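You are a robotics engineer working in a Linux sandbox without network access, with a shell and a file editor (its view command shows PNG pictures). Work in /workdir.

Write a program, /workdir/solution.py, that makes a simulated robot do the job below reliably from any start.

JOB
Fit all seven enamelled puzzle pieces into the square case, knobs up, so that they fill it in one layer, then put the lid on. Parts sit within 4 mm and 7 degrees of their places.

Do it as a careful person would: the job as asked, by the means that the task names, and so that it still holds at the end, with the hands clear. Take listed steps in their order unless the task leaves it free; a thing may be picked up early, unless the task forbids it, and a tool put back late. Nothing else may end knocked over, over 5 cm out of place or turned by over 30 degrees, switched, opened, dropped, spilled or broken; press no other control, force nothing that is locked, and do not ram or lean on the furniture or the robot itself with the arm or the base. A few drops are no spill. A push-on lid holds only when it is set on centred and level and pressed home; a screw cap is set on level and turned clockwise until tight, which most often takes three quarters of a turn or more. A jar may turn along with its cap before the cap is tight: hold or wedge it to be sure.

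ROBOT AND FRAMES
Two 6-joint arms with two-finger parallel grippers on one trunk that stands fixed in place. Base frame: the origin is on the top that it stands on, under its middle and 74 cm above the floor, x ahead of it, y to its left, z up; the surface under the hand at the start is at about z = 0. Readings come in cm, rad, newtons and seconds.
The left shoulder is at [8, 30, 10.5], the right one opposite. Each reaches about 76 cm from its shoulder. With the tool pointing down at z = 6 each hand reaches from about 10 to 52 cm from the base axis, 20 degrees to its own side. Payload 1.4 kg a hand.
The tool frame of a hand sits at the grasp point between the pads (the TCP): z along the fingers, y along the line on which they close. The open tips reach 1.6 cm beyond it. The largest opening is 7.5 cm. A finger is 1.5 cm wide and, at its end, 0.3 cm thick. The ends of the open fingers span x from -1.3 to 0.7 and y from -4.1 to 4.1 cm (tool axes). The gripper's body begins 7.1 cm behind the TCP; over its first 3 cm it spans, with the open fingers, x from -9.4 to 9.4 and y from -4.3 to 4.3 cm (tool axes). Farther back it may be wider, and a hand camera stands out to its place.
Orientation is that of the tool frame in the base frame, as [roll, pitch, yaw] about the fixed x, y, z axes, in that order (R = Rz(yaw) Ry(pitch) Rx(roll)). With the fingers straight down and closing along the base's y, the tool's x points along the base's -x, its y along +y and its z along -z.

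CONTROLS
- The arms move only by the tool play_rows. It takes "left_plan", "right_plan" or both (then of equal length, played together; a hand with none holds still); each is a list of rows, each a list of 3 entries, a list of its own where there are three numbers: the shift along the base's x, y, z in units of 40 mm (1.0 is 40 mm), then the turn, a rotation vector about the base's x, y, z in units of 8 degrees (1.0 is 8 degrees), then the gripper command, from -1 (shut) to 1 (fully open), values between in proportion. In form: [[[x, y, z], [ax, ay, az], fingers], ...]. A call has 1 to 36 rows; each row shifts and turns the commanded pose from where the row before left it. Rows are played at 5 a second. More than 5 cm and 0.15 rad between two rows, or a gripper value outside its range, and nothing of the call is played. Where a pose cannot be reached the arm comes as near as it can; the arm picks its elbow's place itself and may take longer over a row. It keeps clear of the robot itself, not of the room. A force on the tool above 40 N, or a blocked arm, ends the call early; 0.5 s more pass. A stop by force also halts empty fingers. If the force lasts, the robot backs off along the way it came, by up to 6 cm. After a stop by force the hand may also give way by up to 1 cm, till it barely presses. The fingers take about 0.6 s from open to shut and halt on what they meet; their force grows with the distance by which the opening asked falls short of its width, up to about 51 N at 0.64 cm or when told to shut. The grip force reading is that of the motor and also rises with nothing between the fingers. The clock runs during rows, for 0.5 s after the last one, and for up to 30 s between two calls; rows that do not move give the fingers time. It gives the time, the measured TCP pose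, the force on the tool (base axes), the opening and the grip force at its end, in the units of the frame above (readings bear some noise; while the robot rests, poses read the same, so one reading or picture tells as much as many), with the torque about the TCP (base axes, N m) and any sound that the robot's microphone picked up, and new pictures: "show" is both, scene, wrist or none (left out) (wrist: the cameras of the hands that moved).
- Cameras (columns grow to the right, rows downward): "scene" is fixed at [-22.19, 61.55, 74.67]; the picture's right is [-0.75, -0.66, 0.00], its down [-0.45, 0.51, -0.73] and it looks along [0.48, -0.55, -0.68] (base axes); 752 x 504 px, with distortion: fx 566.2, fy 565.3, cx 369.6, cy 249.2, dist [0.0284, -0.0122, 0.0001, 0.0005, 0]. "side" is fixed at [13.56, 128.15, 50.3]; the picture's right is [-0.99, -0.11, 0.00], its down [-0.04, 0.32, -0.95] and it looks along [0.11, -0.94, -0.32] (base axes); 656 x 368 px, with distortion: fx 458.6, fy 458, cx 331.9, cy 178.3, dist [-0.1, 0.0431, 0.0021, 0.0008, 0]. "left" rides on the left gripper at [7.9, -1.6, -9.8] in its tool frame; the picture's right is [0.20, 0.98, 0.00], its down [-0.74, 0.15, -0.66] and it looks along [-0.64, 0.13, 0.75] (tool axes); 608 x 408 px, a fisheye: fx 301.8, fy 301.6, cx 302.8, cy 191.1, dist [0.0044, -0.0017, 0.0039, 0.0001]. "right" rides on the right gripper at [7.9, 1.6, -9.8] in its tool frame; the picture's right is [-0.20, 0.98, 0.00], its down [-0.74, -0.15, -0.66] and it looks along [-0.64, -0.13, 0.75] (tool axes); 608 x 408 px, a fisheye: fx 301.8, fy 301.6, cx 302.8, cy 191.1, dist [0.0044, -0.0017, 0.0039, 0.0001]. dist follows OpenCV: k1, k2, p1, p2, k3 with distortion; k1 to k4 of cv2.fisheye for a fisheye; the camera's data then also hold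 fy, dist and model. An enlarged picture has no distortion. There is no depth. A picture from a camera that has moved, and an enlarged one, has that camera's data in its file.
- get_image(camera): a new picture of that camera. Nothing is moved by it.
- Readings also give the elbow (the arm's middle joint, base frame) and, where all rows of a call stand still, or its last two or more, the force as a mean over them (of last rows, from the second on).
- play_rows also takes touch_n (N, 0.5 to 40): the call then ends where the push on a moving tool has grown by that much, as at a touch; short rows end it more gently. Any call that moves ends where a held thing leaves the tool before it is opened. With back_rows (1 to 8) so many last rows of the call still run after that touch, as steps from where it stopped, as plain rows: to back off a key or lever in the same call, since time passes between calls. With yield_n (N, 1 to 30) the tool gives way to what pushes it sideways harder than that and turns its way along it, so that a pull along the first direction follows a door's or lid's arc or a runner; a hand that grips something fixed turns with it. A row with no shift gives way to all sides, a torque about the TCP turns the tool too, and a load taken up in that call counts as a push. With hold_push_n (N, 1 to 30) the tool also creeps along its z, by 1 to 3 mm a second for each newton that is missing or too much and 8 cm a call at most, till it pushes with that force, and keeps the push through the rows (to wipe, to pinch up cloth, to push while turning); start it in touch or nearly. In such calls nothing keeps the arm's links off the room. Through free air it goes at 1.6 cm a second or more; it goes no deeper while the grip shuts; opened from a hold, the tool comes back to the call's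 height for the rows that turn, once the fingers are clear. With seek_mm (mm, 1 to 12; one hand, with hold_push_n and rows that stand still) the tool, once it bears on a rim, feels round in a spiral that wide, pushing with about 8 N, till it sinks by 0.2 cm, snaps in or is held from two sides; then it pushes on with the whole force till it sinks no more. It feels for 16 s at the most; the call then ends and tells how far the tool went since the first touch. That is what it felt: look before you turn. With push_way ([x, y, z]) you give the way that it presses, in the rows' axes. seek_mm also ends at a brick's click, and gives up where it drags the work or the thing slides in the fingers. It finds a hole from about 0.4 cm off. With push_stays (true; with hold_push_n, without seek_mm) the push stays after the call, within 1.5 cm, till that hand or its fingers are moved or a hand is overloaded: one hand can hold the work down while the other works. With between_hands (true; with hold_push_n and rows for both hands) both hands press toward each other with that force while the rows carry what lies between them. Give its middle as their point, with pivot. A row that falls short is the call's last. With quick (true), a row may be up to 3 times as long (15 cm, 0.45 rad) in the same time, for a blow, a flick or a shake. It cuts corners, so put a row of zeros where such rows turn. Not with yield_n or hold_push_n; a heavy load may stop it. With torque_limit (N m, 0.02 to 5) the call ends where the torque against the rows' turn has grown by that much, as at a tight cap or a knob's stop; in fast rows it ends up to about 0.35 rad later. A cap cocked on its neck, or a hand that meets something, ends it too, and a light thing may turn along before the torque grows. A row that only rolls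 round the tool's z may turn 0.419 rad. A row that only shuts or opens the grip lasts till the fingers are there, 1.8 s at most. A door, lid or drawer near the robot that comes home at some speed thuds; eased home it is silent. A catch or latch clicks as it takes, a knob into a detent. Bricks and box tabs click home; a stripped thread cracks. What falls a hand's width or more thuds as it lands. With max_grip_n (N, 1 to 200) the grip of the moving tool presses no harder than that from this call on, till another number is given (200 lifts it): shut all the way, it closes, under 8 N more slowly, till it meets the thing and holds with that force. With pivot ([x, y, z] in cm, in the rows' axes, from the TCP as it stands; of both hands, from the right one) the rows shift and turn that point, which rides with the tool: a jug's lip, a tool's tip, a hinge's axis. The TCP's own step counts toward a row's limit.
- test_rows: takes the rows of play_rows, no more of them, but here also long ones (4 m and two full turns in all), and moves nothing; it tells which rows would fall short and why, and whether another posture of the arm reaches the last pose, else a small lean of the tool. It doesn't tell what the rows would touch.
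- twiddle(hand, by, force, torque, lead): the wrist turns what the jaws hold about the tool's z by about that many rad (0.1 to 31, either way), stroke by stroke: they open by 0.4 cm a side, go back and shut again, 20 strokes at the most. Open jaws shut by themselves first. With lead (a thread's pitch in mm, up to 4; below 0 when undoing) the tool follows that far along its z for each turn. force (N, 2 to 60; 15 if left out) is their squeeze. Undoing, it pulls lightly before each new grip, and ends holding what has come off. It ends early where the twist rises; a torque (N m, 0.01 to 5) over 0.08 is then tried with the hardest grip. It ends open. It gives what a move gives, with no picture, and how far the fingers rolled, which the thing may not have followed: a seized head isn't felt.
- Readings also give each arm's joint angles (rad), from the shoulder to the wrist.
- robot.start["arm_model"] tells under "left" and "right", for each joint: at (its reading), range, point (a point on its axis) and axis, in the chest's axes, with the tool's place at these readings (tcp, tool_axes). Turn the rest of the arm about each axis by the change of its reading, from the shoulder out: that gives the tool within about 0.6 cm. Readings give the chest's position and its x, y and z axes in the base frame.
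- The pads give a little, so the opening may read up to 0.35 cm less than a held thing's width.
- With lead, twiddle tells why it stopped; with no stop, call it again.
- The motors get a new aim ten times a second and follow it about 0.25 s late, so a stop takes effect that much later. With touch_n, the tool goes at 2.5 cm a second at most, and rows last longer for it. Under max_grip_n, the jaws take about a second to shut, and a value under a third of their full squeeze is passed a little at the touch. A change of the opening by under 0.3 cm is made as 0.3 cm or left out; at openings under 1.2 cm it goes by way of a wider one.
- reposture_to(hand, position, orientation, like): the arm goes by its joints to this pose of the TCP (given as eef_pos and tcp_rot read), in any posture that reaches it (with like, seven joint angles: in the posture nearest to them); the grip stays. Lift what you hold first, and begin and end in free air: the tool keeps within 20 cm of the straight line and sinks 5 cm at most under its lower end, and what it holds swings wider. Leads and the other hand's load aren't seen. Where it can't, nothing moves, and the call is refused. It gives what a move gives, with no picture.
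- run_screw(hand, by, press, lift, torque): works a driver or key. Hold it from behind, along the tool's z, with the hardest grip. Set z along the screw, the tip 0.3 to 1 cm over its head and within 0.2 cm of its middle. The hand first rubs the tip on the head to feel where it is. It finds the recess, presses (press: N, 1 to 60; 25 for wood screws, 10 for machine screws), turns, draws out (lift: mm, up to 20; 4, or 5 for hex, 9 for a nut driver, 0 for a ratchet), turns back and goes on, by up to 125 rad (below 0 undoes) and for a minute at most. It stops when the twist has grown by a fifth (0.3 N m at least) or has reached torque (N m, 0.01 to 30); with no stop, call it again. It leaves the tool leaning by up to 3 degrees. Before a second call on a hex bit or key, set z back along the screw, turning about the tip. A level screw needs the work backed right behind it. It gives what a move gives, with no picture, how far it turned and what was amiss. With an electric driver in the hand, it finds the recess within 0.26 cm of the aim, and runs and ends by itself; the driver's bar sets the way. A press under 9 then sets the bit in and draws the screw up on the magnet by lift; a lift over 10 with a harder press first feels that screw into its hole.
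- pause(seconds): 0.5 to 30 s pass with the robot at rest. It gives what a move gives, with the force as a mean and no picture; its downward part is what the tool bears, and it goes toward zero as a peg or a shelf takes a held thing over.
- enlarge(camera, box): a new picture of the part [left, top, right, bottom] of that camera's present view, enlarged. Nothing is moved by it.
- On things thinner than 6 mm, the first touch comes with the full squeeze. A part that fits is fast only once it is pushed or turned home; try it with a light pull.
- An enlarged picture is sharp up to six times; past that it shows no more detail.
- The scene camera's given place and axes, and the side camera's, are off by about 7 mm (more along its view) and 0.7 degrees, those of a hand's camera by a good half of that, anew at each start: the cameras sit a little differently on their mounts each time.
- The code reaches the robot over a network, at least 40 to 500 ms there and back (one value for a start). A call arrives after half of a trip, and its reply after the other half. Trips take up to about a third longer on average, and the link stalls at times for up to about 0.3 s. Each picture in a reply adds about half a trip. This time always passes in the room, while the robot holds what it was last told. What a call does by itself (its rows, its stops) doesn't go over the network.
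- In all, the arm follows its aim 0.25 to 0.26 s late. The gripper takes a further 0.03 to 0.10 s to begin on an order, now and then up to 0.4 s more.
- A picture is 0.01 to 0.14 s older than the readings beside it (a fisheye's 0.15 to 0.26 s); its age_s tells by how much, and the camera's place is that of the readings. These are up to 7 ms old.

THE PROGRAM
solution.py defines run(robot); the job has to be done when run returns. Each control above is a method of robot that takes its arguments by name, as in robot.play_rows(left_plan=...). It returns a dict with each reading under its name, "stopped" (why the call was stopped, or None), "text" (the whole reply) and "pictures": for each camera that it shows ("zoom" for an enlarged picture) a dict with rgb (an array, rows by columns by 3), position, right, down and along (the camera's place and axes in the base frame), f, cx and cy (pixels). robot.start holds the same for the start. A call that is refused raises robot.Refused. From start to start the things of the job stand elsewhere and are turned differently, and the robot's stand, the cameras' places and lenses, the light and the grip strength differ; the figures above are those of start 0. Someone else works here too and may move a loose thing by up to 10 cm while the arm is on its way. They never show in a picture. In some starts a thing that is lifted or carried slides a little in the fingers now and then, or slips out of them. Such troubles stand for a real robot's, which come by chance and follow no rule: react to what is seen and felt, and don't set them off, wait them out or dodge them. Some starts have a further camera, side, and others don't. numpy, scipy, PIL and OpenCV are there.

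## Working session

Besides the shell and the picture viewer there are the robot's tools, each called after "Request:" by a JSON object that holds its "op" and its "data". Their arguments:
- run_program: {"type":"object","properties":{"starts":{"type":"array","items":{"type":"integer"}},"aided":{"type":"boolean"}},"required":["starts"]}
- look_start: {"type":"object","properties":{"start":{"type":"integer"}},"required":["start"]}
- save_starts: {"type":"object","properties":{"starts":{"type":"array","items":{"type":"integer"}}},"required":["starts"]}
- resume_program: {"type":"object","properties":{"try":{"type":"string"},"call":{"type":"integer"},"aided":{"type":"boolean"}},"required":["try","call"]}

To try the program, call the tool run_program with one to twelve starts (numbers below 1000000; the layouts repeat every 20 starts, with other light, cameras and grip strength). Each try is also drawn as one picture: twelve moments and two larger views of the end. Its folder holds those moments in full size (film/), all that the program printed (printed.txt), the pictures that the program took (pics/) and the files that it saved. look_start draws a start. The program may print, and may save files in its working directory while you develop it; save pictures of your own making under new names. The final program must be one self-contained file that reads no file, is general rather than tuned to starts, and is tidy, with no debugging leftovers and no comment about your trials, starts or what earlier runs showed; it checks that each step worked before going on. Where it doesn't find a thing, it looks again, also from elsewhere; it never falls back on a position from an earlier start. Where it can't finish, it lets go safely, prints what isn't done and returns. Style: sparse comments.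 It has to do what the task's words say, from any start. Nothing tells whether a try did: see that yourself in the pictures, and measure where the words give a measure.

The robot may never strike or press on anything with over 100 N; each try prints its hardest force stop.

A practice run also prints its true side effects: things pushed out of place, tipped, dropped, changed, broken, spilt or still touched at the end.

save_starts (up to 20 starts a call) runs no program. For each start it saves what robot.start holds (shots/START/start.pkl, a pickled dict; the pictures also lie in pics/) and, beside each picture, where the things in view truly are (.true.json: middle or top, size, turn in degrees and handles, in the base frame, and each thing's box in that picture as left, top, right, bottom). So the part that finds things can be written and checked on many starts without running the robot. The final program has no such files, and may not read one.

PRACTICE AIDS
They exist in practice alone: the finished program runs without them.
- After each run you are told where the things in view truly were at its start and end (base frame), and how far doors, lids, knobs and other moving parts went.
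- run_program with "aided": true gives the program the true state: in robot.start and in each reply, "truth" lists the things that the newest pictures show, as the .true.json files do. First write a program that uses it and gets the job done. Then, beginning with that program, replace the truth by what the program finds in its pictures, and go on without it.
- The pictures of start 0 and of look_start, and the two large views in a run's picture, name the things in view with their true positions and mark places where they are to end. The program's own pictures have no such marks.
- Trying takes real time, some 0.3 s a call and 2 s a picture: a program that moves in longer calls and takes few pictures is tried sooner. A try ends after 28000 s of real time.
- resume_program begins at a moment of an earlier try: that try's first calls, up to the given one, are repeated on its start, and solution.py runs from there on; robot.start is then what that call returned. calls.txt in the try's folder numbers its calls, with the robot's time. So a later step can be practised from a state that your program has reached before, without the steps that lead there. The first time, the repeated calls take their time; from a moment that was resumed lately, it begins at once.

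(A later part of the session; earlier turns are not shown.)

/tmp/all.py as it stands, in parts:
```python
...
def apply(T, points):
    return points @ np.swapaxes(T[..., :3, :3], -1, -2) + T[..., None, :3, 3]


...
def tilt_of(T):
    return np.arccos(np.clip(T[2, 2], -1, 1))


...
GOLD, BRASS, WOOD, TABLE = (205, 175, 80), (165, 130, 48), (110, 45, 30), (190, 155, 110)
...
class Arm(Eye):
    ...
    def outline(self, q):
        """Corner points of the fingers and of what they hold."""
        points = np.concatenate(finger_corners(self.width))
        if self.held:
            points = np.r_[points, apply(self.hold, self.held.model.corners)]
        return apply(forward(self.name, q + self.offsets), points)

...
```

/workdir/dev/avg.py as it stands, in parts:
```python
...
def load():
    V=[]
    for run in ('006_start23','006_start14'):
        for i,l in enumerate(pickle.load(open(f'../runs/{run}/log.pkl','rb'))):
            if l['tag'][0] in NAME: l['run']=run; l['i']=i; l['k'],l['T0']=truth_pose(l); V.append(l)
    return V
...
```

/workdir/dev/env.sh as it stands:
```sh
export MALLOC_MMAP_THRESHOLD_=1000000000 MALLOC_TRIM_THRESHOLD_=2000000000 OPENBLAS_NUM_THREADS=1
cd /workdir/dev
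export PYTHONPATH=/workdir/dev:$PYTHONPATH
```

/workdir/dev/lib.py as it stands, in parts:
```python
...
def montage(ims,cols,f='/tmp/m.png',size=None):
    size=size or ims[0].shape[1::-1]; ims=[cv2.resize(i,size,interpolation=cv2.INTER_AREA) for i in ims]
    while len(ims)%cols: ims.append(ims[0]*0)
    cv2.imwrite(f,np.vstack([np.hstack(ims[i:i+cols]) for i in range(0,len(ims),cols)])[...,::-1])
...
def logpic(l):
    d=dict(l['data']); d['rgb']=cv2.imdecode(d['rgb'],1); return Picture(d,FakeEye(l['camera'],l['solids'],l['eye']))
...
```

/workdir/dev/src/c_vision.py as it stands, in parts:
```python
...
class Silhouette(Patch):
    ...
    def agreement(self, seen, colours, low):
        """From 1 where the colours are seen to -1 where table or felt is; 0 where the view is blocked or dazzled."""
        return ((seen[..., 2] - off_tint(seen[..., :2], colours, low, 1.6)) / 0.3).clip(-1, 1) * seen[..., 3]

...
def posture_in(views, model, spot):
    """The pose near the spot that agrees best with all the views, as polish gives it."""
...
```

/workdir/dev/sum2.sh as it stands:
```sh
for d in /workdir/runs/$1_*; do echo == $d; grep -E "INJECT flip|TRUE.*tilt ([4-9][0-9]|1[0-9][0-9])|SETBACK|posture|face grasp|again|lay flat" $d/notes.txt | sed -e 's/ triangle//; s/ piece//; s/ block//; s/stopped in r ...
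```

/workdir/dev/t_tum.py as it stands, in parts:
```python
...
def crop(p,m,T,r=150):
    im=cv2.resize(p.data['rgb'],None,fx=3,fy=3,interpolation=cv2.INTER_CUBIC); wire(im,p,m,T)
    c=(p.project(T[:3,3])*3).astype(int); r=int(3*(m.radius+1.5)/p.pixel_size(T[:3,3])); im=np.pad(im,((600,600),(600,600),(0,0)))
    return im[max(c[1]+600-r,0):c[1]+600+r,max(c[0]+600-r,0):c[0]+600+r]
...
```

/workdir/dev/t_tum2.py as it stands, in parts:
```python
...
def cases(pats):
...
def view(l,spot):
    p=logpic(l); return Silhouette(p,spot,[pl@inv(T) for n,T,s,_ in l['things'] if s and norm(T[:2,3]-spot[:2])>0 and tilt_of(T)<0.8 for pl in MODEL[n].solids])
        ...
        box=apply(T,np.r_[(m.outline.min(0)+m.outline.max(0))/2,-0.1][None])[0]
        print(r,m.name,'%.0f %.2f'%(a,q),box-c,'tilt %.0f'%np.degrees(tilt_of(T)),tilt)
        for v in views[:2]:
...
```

Request:
{"op": "run_program", "data": {"starts": [9,10,11,12,13], "aided": true}}

```text
start 9: the program crashed; ended at 3174 s after 1547 calls; force stops 0; side effects: none; picture: runs/039_start9/film.png
truly, at the start (base frame, cm): square case middle [33.1, 18.7, 1.4], turned -92.0 degrees; large triangle middle [46.8, 43.2, 2.6], turned -176.0 degrees; large triangle middle [20.2, 60.4, 2.2], turned -29.0 degrees; medium triangle middle [44.9, 35.4, 2.6], turned 0.0 degrees; square block middle [36.7, 58.0, 2.6], turned -90.0 degrees; slanted block middle [25.3, 37.2, 2.6], turned -86.0 degrees; small triangle middle [31.7, -2.0, 2.6], turned 119.0 degrees; small triangle middle [10.4, -4.9, 1.7], turned -129.0 degrees; enamelled lid middle [45.2, -7.5, 3.5], turned -95.0 degrees; puzzle board middle [36.2, 45.4, 0.5], turned -88.0 degrees; lid board middle [37.6, -7.3, 0.5], turned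 -92.0 degrees
truly, at the end (base frame, cm): square case middle [33.1, 18.7, 1.4], turned -92.0 degrees; large triangle middle [33.3, 22.3, 2.6], turned 178.0 degrees; large triangle middle [29.5, 18.8, 2.6], turned -91.0 degrees; medium triangle middle [38.5, 13.2, 2.6], turned -136.0 degrees; square block middle [36.7, 58.0, 2.6], turned -90.0 degrees; slanted block middle [38.6, 20.3, 2.6], turned 89.0 degrees; small triangle middle [56.0, 22.2, 1.7], turned 136.0 degrees; small triangle middle [40.7, 6.8, 1.8], turned -2.0 degrees; enamelled lid middle [45.2, -7.5, 3.5], turned -95.0 degrees; lid board middle [37.6, -7.3, 0.5], turned -92.0 degrees; puzzle board middle [36.2, 45.4, 0.5], turned -88.0 degrees
iangle.
Setback: no arm can take the tumbled small triangle.
Setback: no arm can take the tumbled small triangle.
Setback: no arm can take the tumbled small triangle.
Setback: no arm can take the tumbled small triangle.
Setback: no arm can take the tumbled small triangle.
Setback: no arm can take the tumbled small triangle.
Setback: no arm can take the tumbled small triangle.
Setback: no arm can take the tumbled small triangle.
Setback: no arm can take the tumbled small triangle.
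Setback: no arm can take the tumbled small triangle.
Setback: no arm can take the tumbled small triangle.
Setback: no arm can take the tumbled small triangle.
Setback: no arm can take the tumbled small triangle.
Setback: no arm can take the tumbled small triangle.
Setback: no arm can take the tumbled small triangle.
Setback: no arm can take the tumbled small triangle.
Setback: no arm can take the tumbled small triangle.
Setback: no arm can take the tumbled small triangle.
real 2362 s, 963 pictures, 46 setbacks
Traceback (most recent call last):
  File "solution.py", line 1774, in attempt
    action()
    ~~~~~~^^
  File "solution.py", line 1761, in advance
    self.fetch()
    ~~~~~~~~~~^^
  File "solution.py", line 1727, in fetch
    return self.pick_tumbled(things[0])
           ~~~~~~~~~~~~~~~~~^^^^^^^^^^^
  File "solution.py", line 1547, in pick_tumbled
    arm, pad, roll, opening = plan_face_grasp(self.world, self.arms, piece)
                              ~~~~~~~~~~~~~~~^^^^^^^^^^^^^^^^^^^^^^^^^^^^^^
  File "solution.py", line 1226, in plan_face_grasp
    raise Setback(f"no arm can take the tumbled {model.name}")
<run_path>.Setback: no arm can take the tumbled small triangle

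During handling of the above exception, another exception occurred:

Traceback (most recent call last):
  File "solution.py", line 1866, in run
    try: job.work()
         ~~~~~~~~^^
  File "solution.py", line 1783, in work
    self.attempt(self.advance)
    ~~~~~~~~~~~~^^^^^^^^^^^^^^
  File "solution.py", line 1777, in attempt
    DEBUG.setback(setback)  #D
    ~~~~~~~~~~~~~^^^^^^^^^
  File "solution.py", line 1831, in setback
    if s.setbacks>MAXSET: raise RuntimeError('too many setbacks')
                          ^^^^^^^^^^^^^^^^^^^^^^^^^^^^^^^^^^^^^^^
RuntimeError: too many setbacks

start 10: the program ran to its end; ended at 1318 s after 765 calls; force stops 0; side effects: none; picture: runs/039_start10/film.png
truly, at the start (base frame, cm): square case middle [36.6, -1.1, 1.4], turned -89.0 degrees; large triangle middle [36.9, 25.5, 2.6], turned 148.0 degrees; large triangle middle [18.6, 32.9, 2.1], turned 114.0 degrees; medium triangle middle [40.8, 13.1, 2.6], turned 175.0 degrees; square block middle [41.7, 39.8, 2.4], turned -143.0 degrees; slanted block middle [24.2, 17.3, 2.6], turned -88.0 degrees; small triangle middle [31.8, -21.2, 2.6], turned 96.0 degrees; small triangle middle [18.0, -38.1, 1.7], turned 84.0 degrees; enamelled lid middle [38.0, -38.0, 3.5], turned -21.0 degrees; puzzle board middle [35.5, 25.0, 0.5], turned -90.0 degrees; lid board middle [37.5, -27.9, 0.5], turned -83.0 degrees
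truly, at the end (base frame, cm): square case middle [36.6, -1.1, 1.4], turned -89.0 degrees; large triangle middle [33.1, -1.2, 2.6], turned -90.0 degrees; large triangle middle [36.8, -4.7, 2.6], turned 1.0 degrees; medium triangle middle [42.1, 4.4, 2.6], turned -44.0 degrees; square block middle [40.3, -1.1, 2.6], turned -179.0 degrees; slanted block middle [34.9, 4.2, 2.6], turned 1.0 degrees; small triangle middle [36.8, 0.6, 2.6], turned -179.0 degrees; small triangle middle [42.1, -4.7, 2.6], turned 91.0 degrees; enamelled lid middle [36.6, -1.1, 4.7], turned 90.0 degrees
Setback: the large triangle is not in the fingers.
Setback: the large triangle is not in the fingers.
Setback: the large triangle does not go into its slot.
Setback: the large triangle does not go into its slot.
Setback: the large triangle does not go into its slot.
Done: all pieces are in the case and the lid is on.
real 840 s, 225 pictures, 5 setbacks

start 11: the program ran to its end; ended at 1750 s after 1024 calls; force stops 0; side effects: none; picture: runs/039_start11/film.png
truly, at the start (base frame, cm): square case middle [43.1, -20.1, 1.4], turned 172.0 degrees; large triangle middle [35.1, 12.7, 2.6], turned 88.0 degrees; large triangle middle [20.8, 19.0, 2.5], turned -21.0 degrees; medium triangle middle [50.7, -0.5, 2.3], turned 94.0 degrees; square block middle [50.7, 14.6, 2.4], turned 0.0 degrees; slanted block middle [24.2, -2.7, 2.6], turned -88.0 degrees; small triangle middle [21.8, -39.7, 2.6], turned 176.0 degrees; small triangle middle [8.9, -55.3, 1.7], turned -123.0 degrees; enamelled lid middle [39.1, -42.4, 3.5], turned -170.0 degrees; lid board middle [34.7, -46.7, 0.5], turned -94.0 degrees; puzzle board middle [35.5, 5.0, 0.5], turned -90.0 degrees
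truly, at the end (base frame, cm): square case middle [43.1, -20.1, 1.4], turned 172.0 degrees; large triangle middle [42.4, -23.8, 2.6], turned -8.0 degrees; large triangle middle [39.4, -19.8, 2.6], turned -98.0 degrees; medium triangle middle [49.2, -15.7, 2.6], turned -53.0 degrees; square block middle [46.7, -20.8, 2.6], turned -8.0 degrees; slanted block middle [42.0, -14.8, 2.6], turned -8.0 degrees; small triangle middle [47.9, -24.6, 2.6], turned 83.0 degrees; small triangle middle [43.4, -18.6, 2.6], turned 172.0 degrees; enamelled lid middle [43.1, -20.1, 4.7], turned -98.0 degrees
Setback: no arm can take the tumbled large triangle.
Setback: the tumbled large triangle is not seen where it lay.
Setback: no arm can take the tumbled large triangle.
Setback: the tumbled large triangle is not seen where it lay.
Setback: the tumbled small triangle is not seen where it lay.
Setback: the tumbled small triangle is not seen where it lay.
Setback: no arm can take the tumbled small triangle.
Setback: the small triangle is not seen where it lay.
Setback: the small triangle is not seen where it lay.
Done: all pieces are in the case and the lid is on.
real 1283 s, 382 pictures, 9 setbacks

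start 12: the program ran to its end; ended at 2350 s after 1252 calls; force stops 0; side effects: none; picture: runs/039_start12/film.png
truly, at the start (base frame, cm): square case middle [30.1, -9.7, 1.4], turned -89.0 degrees; large triangle middle [36.7, 14.6, 2.6], turned 36.0 degrees; large triangle middle [19.3, 23.2, 2.4], turned -15.0 degrees; medium triangle middle [47.2, 0.8, 2.6], turned -88.0 degrees; square block middle [39.4, 28.4, 2.6], turned 35.0 degrees; slanted block middle [24.2, 7.3, 2.6], turned -88.0 degrees; small triangle middle [27.1, -36.8, 2.5], turned -43.0 degrees; small triangle middle [20.1, -51.8, 1.7], turned 65.0 degrees; enamelled lid middle [47.3, -32.8, 3.5], turned -78.0 degrees; lid board middle [42.5, -39.6, 0.5], turned -76.0 degrees; puzzle board middle [35.5, 15.0, 0.5], turned -90.0 degrees
truly, at the end (base frame, cm): square case middle [30.1, -9.7, 1.4], turned -89.0 degrees; large triangle middle [26.3, -9.6, 2.6], turned -89.0 degrees; large triangle middle [29.9, -6.1, 2.6], turned -179.0 degrees; medium triangle middle [35.7, -15.1, 2.6], turned -134.0 degrees; square block middle [30.1, -13.3, 2.6], turned 90.0 degrees; slanted block middle [35.5, -8.0, 2.6], turned 91.0 degrees; small triangle middle [26.4, -15.2, 2.6], turned 0.0 degrees; small triangle middle [32.0, -9.6, 2.6], turned 90.0 degrees; enamelled lid middle [30.1, -9.7, 4.7], turned 0.0 degrees
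Setback: the large triangle is not seen where it lay.
Setback: the small triangle is not in the fingers.
Setback: no arm can take the tumbled small triangle.
Setback: the small triangle is not in the fingers.
Setback: no arm can take the tumbled small triangle.
Setback: no arm can take the tumbled small triangle.
Setback: no arm can take the tumbled small triangle.
Setback: no arm can take the tumbled small triangle.
Setback: no arm can take the square.
Setback: the square is not in the fingers.
Setback: the square does not go into its slot.
Setback: no arm can take the small triangle.
Setback: the small triangle is not seen in its slot.
Setback: the square is not seen in its slot.
Done: all pieces are in the case and the lid is on.
real 1555 s, 442 pictures, 14 setbacks

start 13: the program ran to its end; ended at 1592 s after 793 calls; force stops 0; side effects: none; picture: runs/039_start13/film.png
truly, at the start (base frame, cm): square case middle [31.0, -6.3, 1.4], turned -3.0 degrees; large triangle middle [39.5, 19.5, 2.6], turned 38.0 degrees; large triangle middle [23.3, 30.3, 2.6], turned 62.0 degrees; medium triangle middle [46.9, 9.8, 2.6], turned 0.0 degrees; square block middle [39.6, 35.5, 2.3], turned -100.0 degrees; slanted block middle [27.3, 11.8, 2.6], turned -86.0 degrees; small triangle middle [28.6, -30.4, 2.6], turned -88.0 degrees; small triangle middle [25.3, -41.5, 2.5], turned -10.0 degrees; enamelled lid middle [42.0, -39.3, 3.5], turned 81.0 degrees; lid board middle [39.5, -36.0, 0.5], turned -88.0 degrees; puzzle board middle [38.3, 19.9, 0.5], turned -88.0 degrees
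truly, at the end (base frame, cm): square case middle [31.0, -6.3, 1.4], turned -3.0 degrees; large triangle middle [30.7, -10.0, 2.6], turned -2.0 degrees; large triangle middle [34.7, -6.5, 2.6], turned 87.0 degrees; medium triangle middle [25.9, -0.5, 2.6], turned 42.0 degrees; square block middle [36.7, 4.6, 2.5], turned 163.0 degrees; slanted block middle [25.5, -7.7, 2.6], turned 87.0 degrees; small triangle middle [34.9, -0.9, 2.6], turned 177.0 degrees; small triangle middle [39.8, -18.1, 1.7], turned -110.0 degrees; enamelled lid middle [42.3, -40.2, 3.5], turned 83.0 degrees
Setback: no arm can take the tumbled small triangle.
Setback: not found: square.
Setback: not found: square.
Setback: not found: square.
Not done: a small triangle is not in its place.
Not done: a square is not in its place.
Not done: the lid is not on.
real 1081 s, 307 pictures, 4 setbacks
```

```bash
cd /workdir/dev; for s in 9 11 12 13; do echo == $s; grep -E "INJECT flip|SETBACK|posture|face grasp|again [0-9]|lay flat|TRUE" ../runs/039_start$s/notes.txt | awk '/TRUE/{if(p)print; p=0; next} {p=($0~/posture/); print}' | sed -e 's/ triangle//; s/ piece//; s/ block//; s/stopped in row.*hand)://; s/ low.*box/ box/; s/\(again [0-9.]*\) .*/\1/; s/lay flat.*/lay/; s/\(face grasp [a-z]* [0-9.]*\).*/\1/' | cut -c1-112 | head -${N:-26}; done
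```

```text
== 9
 505.7 p107 posture small 4 42.78 0.67 [41.21 6.49 1.27] [-0.04 -1.00 0.02] box [41.23 6.60 1.56]
 505.7 p107 TRUE small [40.7, 6.8, 1.8] tilt 87 [0.0, 3.6]
 505.7 p107 SETBACK no arm can take the tumbled small
 562.5 p126 posture small 4 38.92 0.63 [41.24 6.52 1.27] [-0.03 -1.00 0.05] box [41.25 6.63 1.56]
 562.5 p126 TRUE small [40.7, 6.8, 1.8] tilt 87 [0.0, 3.6]
 562.5 p126 SETBACK no arm can take the tumbled small
 619.6 p145 posture small 4 39.06 0.63 [41.26 6.46 1.19] [-0.04 -1.00 0.06] box [41.28 6.58 1.48]
 619.6 p145 TRUE small [40.7, 6.8, 1.8] tilt 87 [0.0, 3.6]
 619.6 p145 SETBACK no arm can take the tumbled small
 677.4 p164 posture small 4 38.93 0.62 [41.23 6.51 1.32] [-0.04 -1.00 0.07] box [41.24 6.63 1.61]
 677.4 p164 TRUE small [40.7, 6.8, 1.8] tilt 87 [0.0, 3.6]
 677.4 p164 SETBACK no arm can take the tumbled small
 735.5 p183 posture small 4 39.02 0.63 [41.22 6.52 1.18] [-0.03 -1.00 0.06] box [41.24 6.64 1.47]
 735.5 p183 TRUE small [40.7, 6.8, 1.8] tilt 87 [0.0, 3.6]
 735.5 p183 SETBACK no arm can take the tumbled small
 796.2 p202 posture small 4 40.11 0.64 [41.21 6.50 1.31] [-0.04 -1.00 0.06] box [41.22 6.61 1.60]
 796.2 p202 TRUE small [40.7, 6.8, 1.8] tilt 87 [0.0, 3.6]
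 796.2 p202 SETBACK no arm can take the tumbled small
 854.0 p221 posture small 4 38.78 0.62 [41.20 6.55 1.26] [-0.02 -1.00 0.01] box [41.21 6.65 1.56]
 854.0 p221 TRUE small [40.7, 6.8, 1.8] tilt 87 [0.0, 3.6]
 854.0 p221 SETBACK no arm can take the tumbled small
 911.1 p240 posture small 4 39.75 0.64 [41.19 6.50 1.28] [-0.04 -1.00 0.08] box [41.20 6.62 1.57]
 911.1 p240 TRUE small [40.7, 6.8, 1.8] tilt 87 [0.0, 3.6]
 911.1 p240 SETBACK no arm can take the tumbled small
 969.5 p259 posture small 4 41.31 0.65 [41.23 6.54 1.21] [-0.03 -1.00 0.06] box [41.24 6.66 1.50]
 969.5 p259 TRUE small [40.7, 6.8, 1.8] tilt 87 [0.0, 3.6]
== 11
 118.1 p36 posture large 4 64.40 0.39 [42.23 -31.70 2.01] [0.14 -0.72 -0.68] box [41.88 -31.31 1.68]
 118.1 p36 TRUE large [42.3, -31.4, 2.2] tilt 137 [-3.4, 7.7]
 118.1 p36 face grasp right 3.26
 125.9 p37 again 0.54
 125.9 p37 SETBACK no arm can take the tumbled large
 179.5 p56 posture large 4 107.21 0.57 [42.41 -31.63 2.02] [0.10 -0.72 -0.69] box [42.06 -31.24 1.71]
 179.5 p56 TRUE large [42.3, -31.4, 2.2] tilt 137 [-3.4, 7.7]
 179.5 p56 face grasp right 3.08
 188.0 p57 again 0.01
 188.0 p57 SETBACK the tumbled large is not seen where it lay
 236.3 p76 posture large 4 106.71 0.53 [42.34 -31.83 1.92] [0.08 -0.55 -0.83] box [41.97 -31.39 1.71]
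 236.3 p76 TRUE large [42.3, -31.4, 2.2] tilt 137 [-3.4, 7.7]
 236.3 p76 SETBACK no arm can take the tumbled large
 292.4 p95 posture large 4 109.85 0.57 [42.25 -31.82 2.16] [0.10 -0.68 -0.73] box [41.88 -31.42 1.87]
 292.4 p95 TRUE large [42.3, -31.4, 2.2] tilt 137 [-3.4, 7.7]
 292.4 p95 face grasp right 3.16
 301.3 p96 SETBACK the tumbled large is not seen where it lay
 348.8 p115 posture large 4 109.18 0.57 [42.48 -31.76 2.04] [0.15 -0.70 -0.70] box [42.12 -31.38 1.72]
 348.8 p115 TRUE large [42.3, -31.4, 2.2] tilt 137 [-3.4, 7.7]
 348.8 p115 face grasp right 3.34
 357.5 p116 again 0.51
 374.9 p116 lay
 817.0 p206 posture small 4 22.95 0.43 [59.95 -38.34 0.68] [0.90 0.43 -0.03] box [59.76 -38.18 0.49]
 817.0 p206 TRUE small [58.7, -38.7, 1.2] tilt 90 [-2.4, 4.9]
 817.0 p206 face grasp right 1.86
 827.0 p207 again 0.62
== 12
  90.2 p21 SETBACK the large is not seen where it lay
 537.5 p108 posture small 4 39.48 0.64 [38.17 1.51 1.29] [0.42 -0.81 -0.41] box [37.93 1.60 1.12]
 537.5 p108 TRUE small [36.7, 0.9, 2.1] tilt 68 [-1.7, 5.9]
 631.7 p130 face grasp right 4.52
 638.4 p131 again 0.62
 649.6 p131 SETBACK the small is not in the fingers
 699.5 p150 posture small 4 38.13 0.60 [28.96 -12.78 1.98] [-0.17 0.57 -0.81] box [28.96 -12.60 2.23]
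 699.5 p150 TRUE small [27.7, -14.7, 3.5] tilt 90 [0.9, 6.1]
 699.5 p150 SETBACK no arm can take the tumbled small
 756.8 p169 posture small 4 37.48 0.59 [29.39 -12.79 2.58] [-0.08 0.66 -0.74] box [29.38 -12.64 2.86]
 756.8 p169 TRUE small [27.7, -14.7, 3.5] tilt 90 [0.9, 6.1]
 756.8 p169 face grasp left 5.22
 773.7 p170 again 0.75
 794.8 p170 SETBACK the small is not in the fingers
 845.2 p188 posture small 4 27.28 0.43 [27.94 -11.85 1.94] [0.07 0.73 -0.68] box [28.06 -11.74 2.21]
 845.2 p188 TRUE large [26.3, -9.5, 2.6] tilt 0 [0.9, 4.3]
 893.1 p201 posture small 4 5.17 0.09 [28.38 -14.09 2.83] [0.33 -0.94 -0.08] box [28.08 -14.08 2.73]
 893.1 p201 TRUE small [26.8, -14.6, 4.0] tilt 82 [0.9, 7.1]
 926.6 p205 posture small 4 -3.59 -0.07 [37.83 29.67 0.59] [-0.82 -0.54 -0.18] box [38.07 29.52 0.46]
 926.6 p205 TRUE square [39.4, 28.4, 2.6] tilt 0 [0.9, 4.3]
1054.2 p227 posture small 4 21.67 0.35 [28.14 -12.51 3.35] [0.24 0.97 0.01] box [28.19 -12.63 3.63]
1054.2 p227 TRUE small [26.8, -14.6, 4.0] tilt 82 [0.9, 7.1]
1054.2 p227 SETBACK no arm can take the tumbled small
1063.0 p228 face grasp right 2.57
1075.4 p229 again 0.80
1086.7 p229 INJECT flip small
== 13
 476.8 p112 posture small 4 24.66 0.40 [26.09 -38.88 1.60] [-0.99 0.14 0.01] box [26.19 -38.91 1.89]
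 476.8 p112 TRUE small [28.6, -37.0, 2.6] tilt 90 [0.9, 4.4]
 476.8 p112 SETBACK no arm can take the tumbled small
 485.5 p113 face grasp right 2.23
 489.6 p114 again 0.63
 499.2 p114 lay
 634.1 p145 posture square 4 22.74 0.28 [36.39 3.21 2.25] [0.34 0.94 0.01] box [36.36 3.11 2.25]
 634.1 p145 TRUE square [36.7, 4.6, 2.5] tilt 90 [-2.5, 7.5]
 684.6 p154 posture square 4 19.78 0.24 [36.25 2.98 2.25] [0.38 0.92 -0.12] box [36.21 2.89 2.26]
 684.6 p154 TRUE square [36.7, 4.6, 2.5] tilt 90 [-2.5, 7.5]
 711.0 p158 posture square 4 -5.35 -0.07 [38.01 -20.31 1.62] [0.84 -0.47 0.25] box [37.93 -20.26 1.59]
 711.0 p158 TRUE small [39.8, -18.1, 1.7] tilt 0 [0.0, 3.4]
 828.1 p180 posture square 4 22.83 0.25 [36.35 3.19 2.39] [0.32 0.95 0.04] box [36.32 3.10 2.39]
 828.1 p180 TRUE square [36.7, 4.6, 2.5] tilt 90 [-2.5, 7.5]
 860.2 p184 posture square 4 -4.91 -0.06 [35.74 -12.67 2.77] [0.83 -0.51 0.21] box [35.65 -12.62 2.75]
 860.2 p184 TRUE large [30.7, -10.0, 2.6] tilt 0 [0.9, 4.3]
 948.0 p198 posture square 4 18.66 0.24 [36.50 3.49 2.42] [0.30 0.95 0.12] box [36.47 3.39 2.41]
 948.0 p198 TRUE square [36.7, 4.6, 2.5] tilt 90 [-2.5, 7.5]
 948.0 p198 SETBACK not found: square
 998.0 p208 posture square 4 19.87 0.24 [36.24 3.11 2.20] [0.39 0.92 -0.11] box [36.21 3.02 2.21]
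 998.0 p208 TRUE square [36.7, 4.6, 2.5] tilt 90 [-2.5, 7.5]
1024.2 p212 posture square 4 -5.18 -0.07 [35.63 -12.55 2.45] [0.95 -0.32 0.00] box [35.54 -12.52 2.45]
1024.2 p212 TRUE large [30.7, -10.0, 2.6] tilt 0 [0.9, 4.3]
1137.8 p234 posture square 4 20.42 0.22 [36.36 3.11 2.43] [0.35 0.94 -0.00] box [36.32 3.01 2.43]
1137.8 p234 TRUE square [36.7, 4.6, 2.5] tilt 90 [-2.5, 7.5]
1169.8 p238 posture square 4 -3.03 -0.04 [35.56 -12.53 2.49] [0.92 -0.38 0.05] box [35.47 -12.50 2.49]
```

```bash
. /workdir/dev/env.sh; cat > t_tum3.py <<'E'
from t_tum2 import *
C=cases(['039']); pickle.dump([(r,m.name,*x) for r,m,*x in C],open('/tmp/cases.pkl','wb'))
seen=[]; ims=[]
for k,(r,m,spot,c,tilt,ls,nxt) in enumerate(C):
    if any(r==a and norm(c-b)<0.3 for a,b in seen) or tilt<20: continue
    seen.append((r,c)); print(k,r,m.name,spot,c,tilt)
E
python t_tum3.py; cat > t_tum4.py <<'E'
from t_tum2 import *
C=pickle.load(open('/tmp/cases.pkl','rb')); ims=[]
for k in map(int,sys.argv[1:]):
    r,m,spot,c,tilt,ls,nxt=C[k]; m=MODEL[m]
    views=[view(l,spot) for l in ls]; a,q,T=posture_in(views,m,spot)
    box=apply(T,np.r_[(m.outline.min(0)+m.outline.max(0))/2,-0.1][None])[0]
    print(k,r,m.name,'%.0f %.2f'%(a,q),box-c,'tilt %.0f'%np.degrees(tilt_of(T)),tilt)
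    for l,v in zip(ls,views):
        g=v.agreement(v.image,BRASS,1.1)[30:-30,30:-30][::-1,::1]
        ims+=[crop(logpic(l),m,T),np.uint8(127+127*g)[...,None].repeat(3,2)]
montage(ims,8,size=(195,195))
E
```

```text
Traceback (most recent call last):
  File "/workdir/dev/t_tum3.py", line 2, in <module>
    C=cases(['039']); pickle.dump([(r,m.name,*x) for r,m,*x in C],open('/tmp/cases.pkl','wb'))
  File "/workdir/dev/t_tum2.py", line 14, in cases
    n=int(re.search(r' (\d) \d',l[12:])[1])
          ~~~~~~~~~~~~~~~~~~~~~~~~~~~~~^^^
TypeError: 'NoneType' object is not subscriptable
```

```bash
. /workdir/dev/env.sh; sed -i "s/r' (\\\\d) \\\\d',l\[12:\]/r' (\\\\d) -?\\\\d',l[12:]/" t_tum2.py; grep -n "n=int" t_tum2.py; python t_tum3.py
```

```text
14:                n=int(re.search(r' (\d) -?\d',l[12:])[1])Traceback (most recent call last):
  File "/workdir/dev/t_tum3.py", line 2, in <module>
    C=cases(['039']); pickle.dump([(r,m.name,*x) for r,m,*x in C],open('/tmp/cases.pkl','wb'))
  File "/workdir/dev/t_tum2.py", line 16, in cases
    out.append((r[-10:],m,spot,c,tilt,ls,L[i+1]))
                                         ~^^^^^
IndexError: list index out of range
```

```bash
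. /workdir/dev/env.sh; sed -i "s/L\[i+1\]))/L[min(i+1,len(L)-1)]))/" t_tum2.py; python t_tum3.py
```

```text
0 39_start10 medium triangle [40.   2.   2.2] [41.5  2.   2.2] 133
1 39_start10 square [53.5 -0.5  2.2] [54.5 -1.3  1.6] 140
2 39_start11 large triangle [ 41.  -30.5   2.2] [ 42.3 -31.4   2.2] 137
7 39_start11 small triangle [ 59.  -39.    2.2] [ 58.7 -38.7   1.2] 90
8 39_start11 small triangle [39.  -5.   2.2] [38.8 -6.4  2.1] 90
10 39_start11 small triangle [ 36.5 -31.5   2.2] [ 36.3 -31.    1.2] 90
11 39_start11 square [ 24.5 -43.5   2.2] [ 25.2 -43.9   2.5] 140
12 39_start11 square [ 27.5 -19.    2.2] [ 27.8 -19.1   1.6] 140
13 39_start12 small triangle [39.   3.   2.2] [36.7  0.9  2.1] 68
14 39_start12 small triangle [ 30.5 -13.    2.2] [ 27.7 -14.7   3.5] 90
17 39_start12 small triangle [ 27.  -19.    2.2] [ 26.8 -14.6   4. ] 82
20 39_start12 small triangle [15.5 -5.5  2.2] [14.9 -6.9  1.7] 90
22 39_start12 square [ 15.  -15.    2.2] [ 13.3 -15.6   1.6] 140
23 39_start12 small triangle [ 38.5 -19.    2.2] [ 36.5 -22.1   1.2] 90
24 39_start12 small triangle [ 32.  -24.    2.2] [ 30.2 -26.4   1.2] 90
25 39_start13 small triangle [ 27.  -39.    2.2] [ 28.6 -37.    2.6] 90
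26 39_start13 square [36.5  3.   2.2] [36.7  4.6  2.5] 90
42 039_start9 small triangle [41.5  8.   2.2] [40.7  6.8  1.8] 87
```

```bash
. /workdir/dev/env.sh; python t_tum4.py 42 26 13 14 17 25
```

```text
42 039_start9 small triangle 43 0.67 [ 0.53 -0.2  -0.24] tilt 89 87
26 39_start13 square 23 0.28 [-0.34 -1.49 -0.25] tilt 89 90
13 39_start12 small triangle 39 0.64 [ 1.23  0.7  -0.98] tilt 114 68
14 39_start12 small triangle 38 0.60 [ 1.26  2.1  -1.27] tilt 144 90
17 39_start12 small triangle 5 0.09 [ 1.28  0.52 -1.27] tilt 95 82
25 39_start13 small triangle 25 0.40 [-2.41 -1.91 -0.71] tilt 90 90
```

View /tmp/m.png

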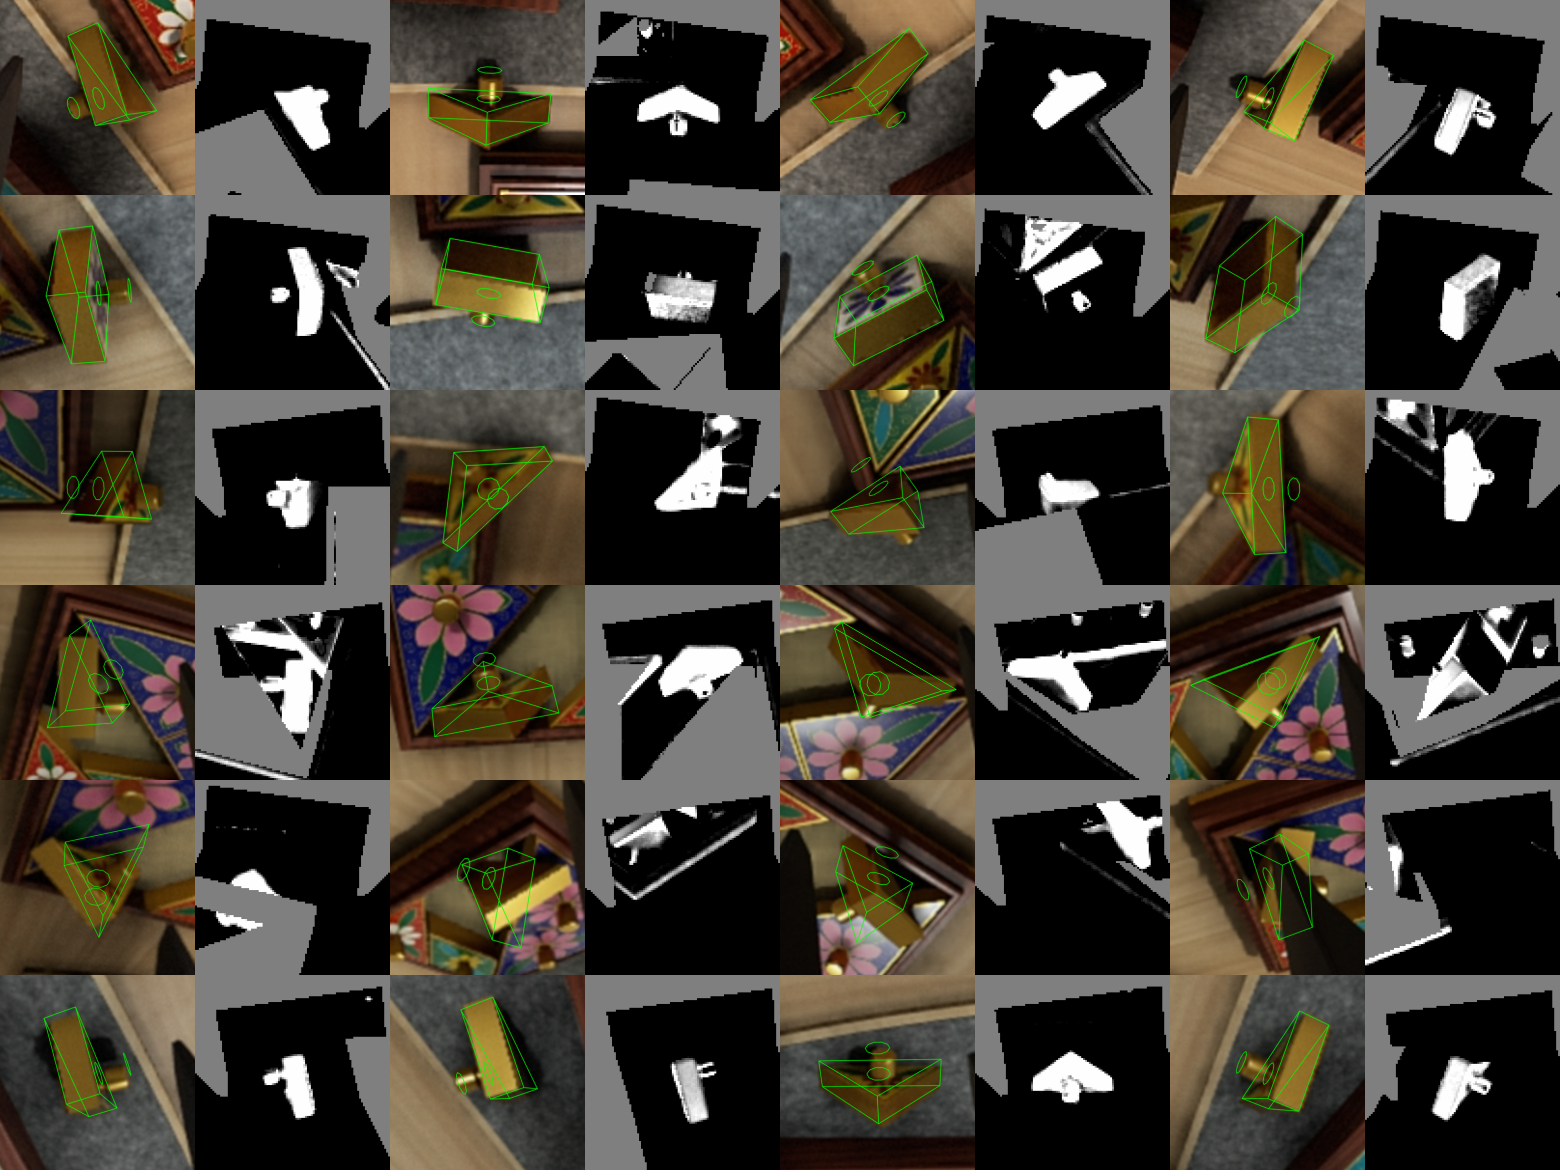

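```bash
cd /workdir/dev; wc -l src/*; cat build.py; ls; ls /workdir
```

```text
  183 src/a_geom.py
  213 src/b_models.py
  323 src/c_vision.py
  203 src/d_arm.py
  152 src/e_world.py
  179 src/f_plan.py
  548 src/g_task.py
 1801 total
import glob,sys,re
src=''.join(open(f).read() for f in sorted(glob.glob('/workdir/dev/src/*.py')))
L=src.split('\n')
if 'final' in sys.argv: out='\n'.join(l.replace('  #F','') for l in L if not l.endswith('#D'))
else: out='\n'.join(l for l in L if not l.endswith('#F'))+open('/workdir/dev/debug.py').read()+''.join(open(f).read() for f in sys.argv[1:])
open('/workdir/solution.py','w').write(out); compile(out,'solution.py','exec'); print(len(out.split('\n')),'lines')
a_tmp.py
avg.py
base.py
bench.py
boot.py
build.py
casefit.py
caseposes.pkl
cbench.py
debug.py
e1.py
e2.py
e3.py
ed.py
edge.py
env.sh
exp1.py
exp2.py
exp3.py
exp4.py
fitpar.py
fitpar2.py
kin.py
kin2.py
kin3.py
kin4.py
kin5.py
layouts.py
lib.py
m1.py
mkbench.py
mkcase.py
mkobs.py
o1.pkl
o2.pkl
obs.pkl
par.pkl
poses.pkl
probe1.py
probe2.py
probe3.py
probe4.py
probe5.py
probe6.py
probe7.py
scale.py
scenecam.pkl
src
src_old3
src_old4
src_old5
src_old6
src_old7
sum2.sh
sumry.py
t_body.py
t_brass.py
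t_case.py
t_cc.py
t_cc2.py
t_cc3.py
t_cc4.py
t_cc5.py
t_col.py
t_cv.py
t_dark.py
t_det.py
t_drift.py
t_fing.py
t_fric.py
t_fric2.py
t_fric3.py
t_hold.py
t_hold2.py
t_ident.py
t_innov.py
t_pat.py
t_pat2.py
t_plan.py
t_plan2.py
t_post.py
t_q.py
t_refit.py
t_rim.py
t_rim2.py
t_scan.py
t_seat.py
t_sec.py
t_sec2.py
t_sec3.py
t_sec4.py
t_sec5.py
t_sec6.py
t_sec7.py
t_tum.py
t_tum2.py
t_tum3.py
t_tum4.py
t_v.py
tex_large.png
tex_lid.png
tex_medium.png
tex_slanted.png
tex_small.png
tex_square.png
vis0.py
dev
pics
runs
shots
solution.py
start0
```

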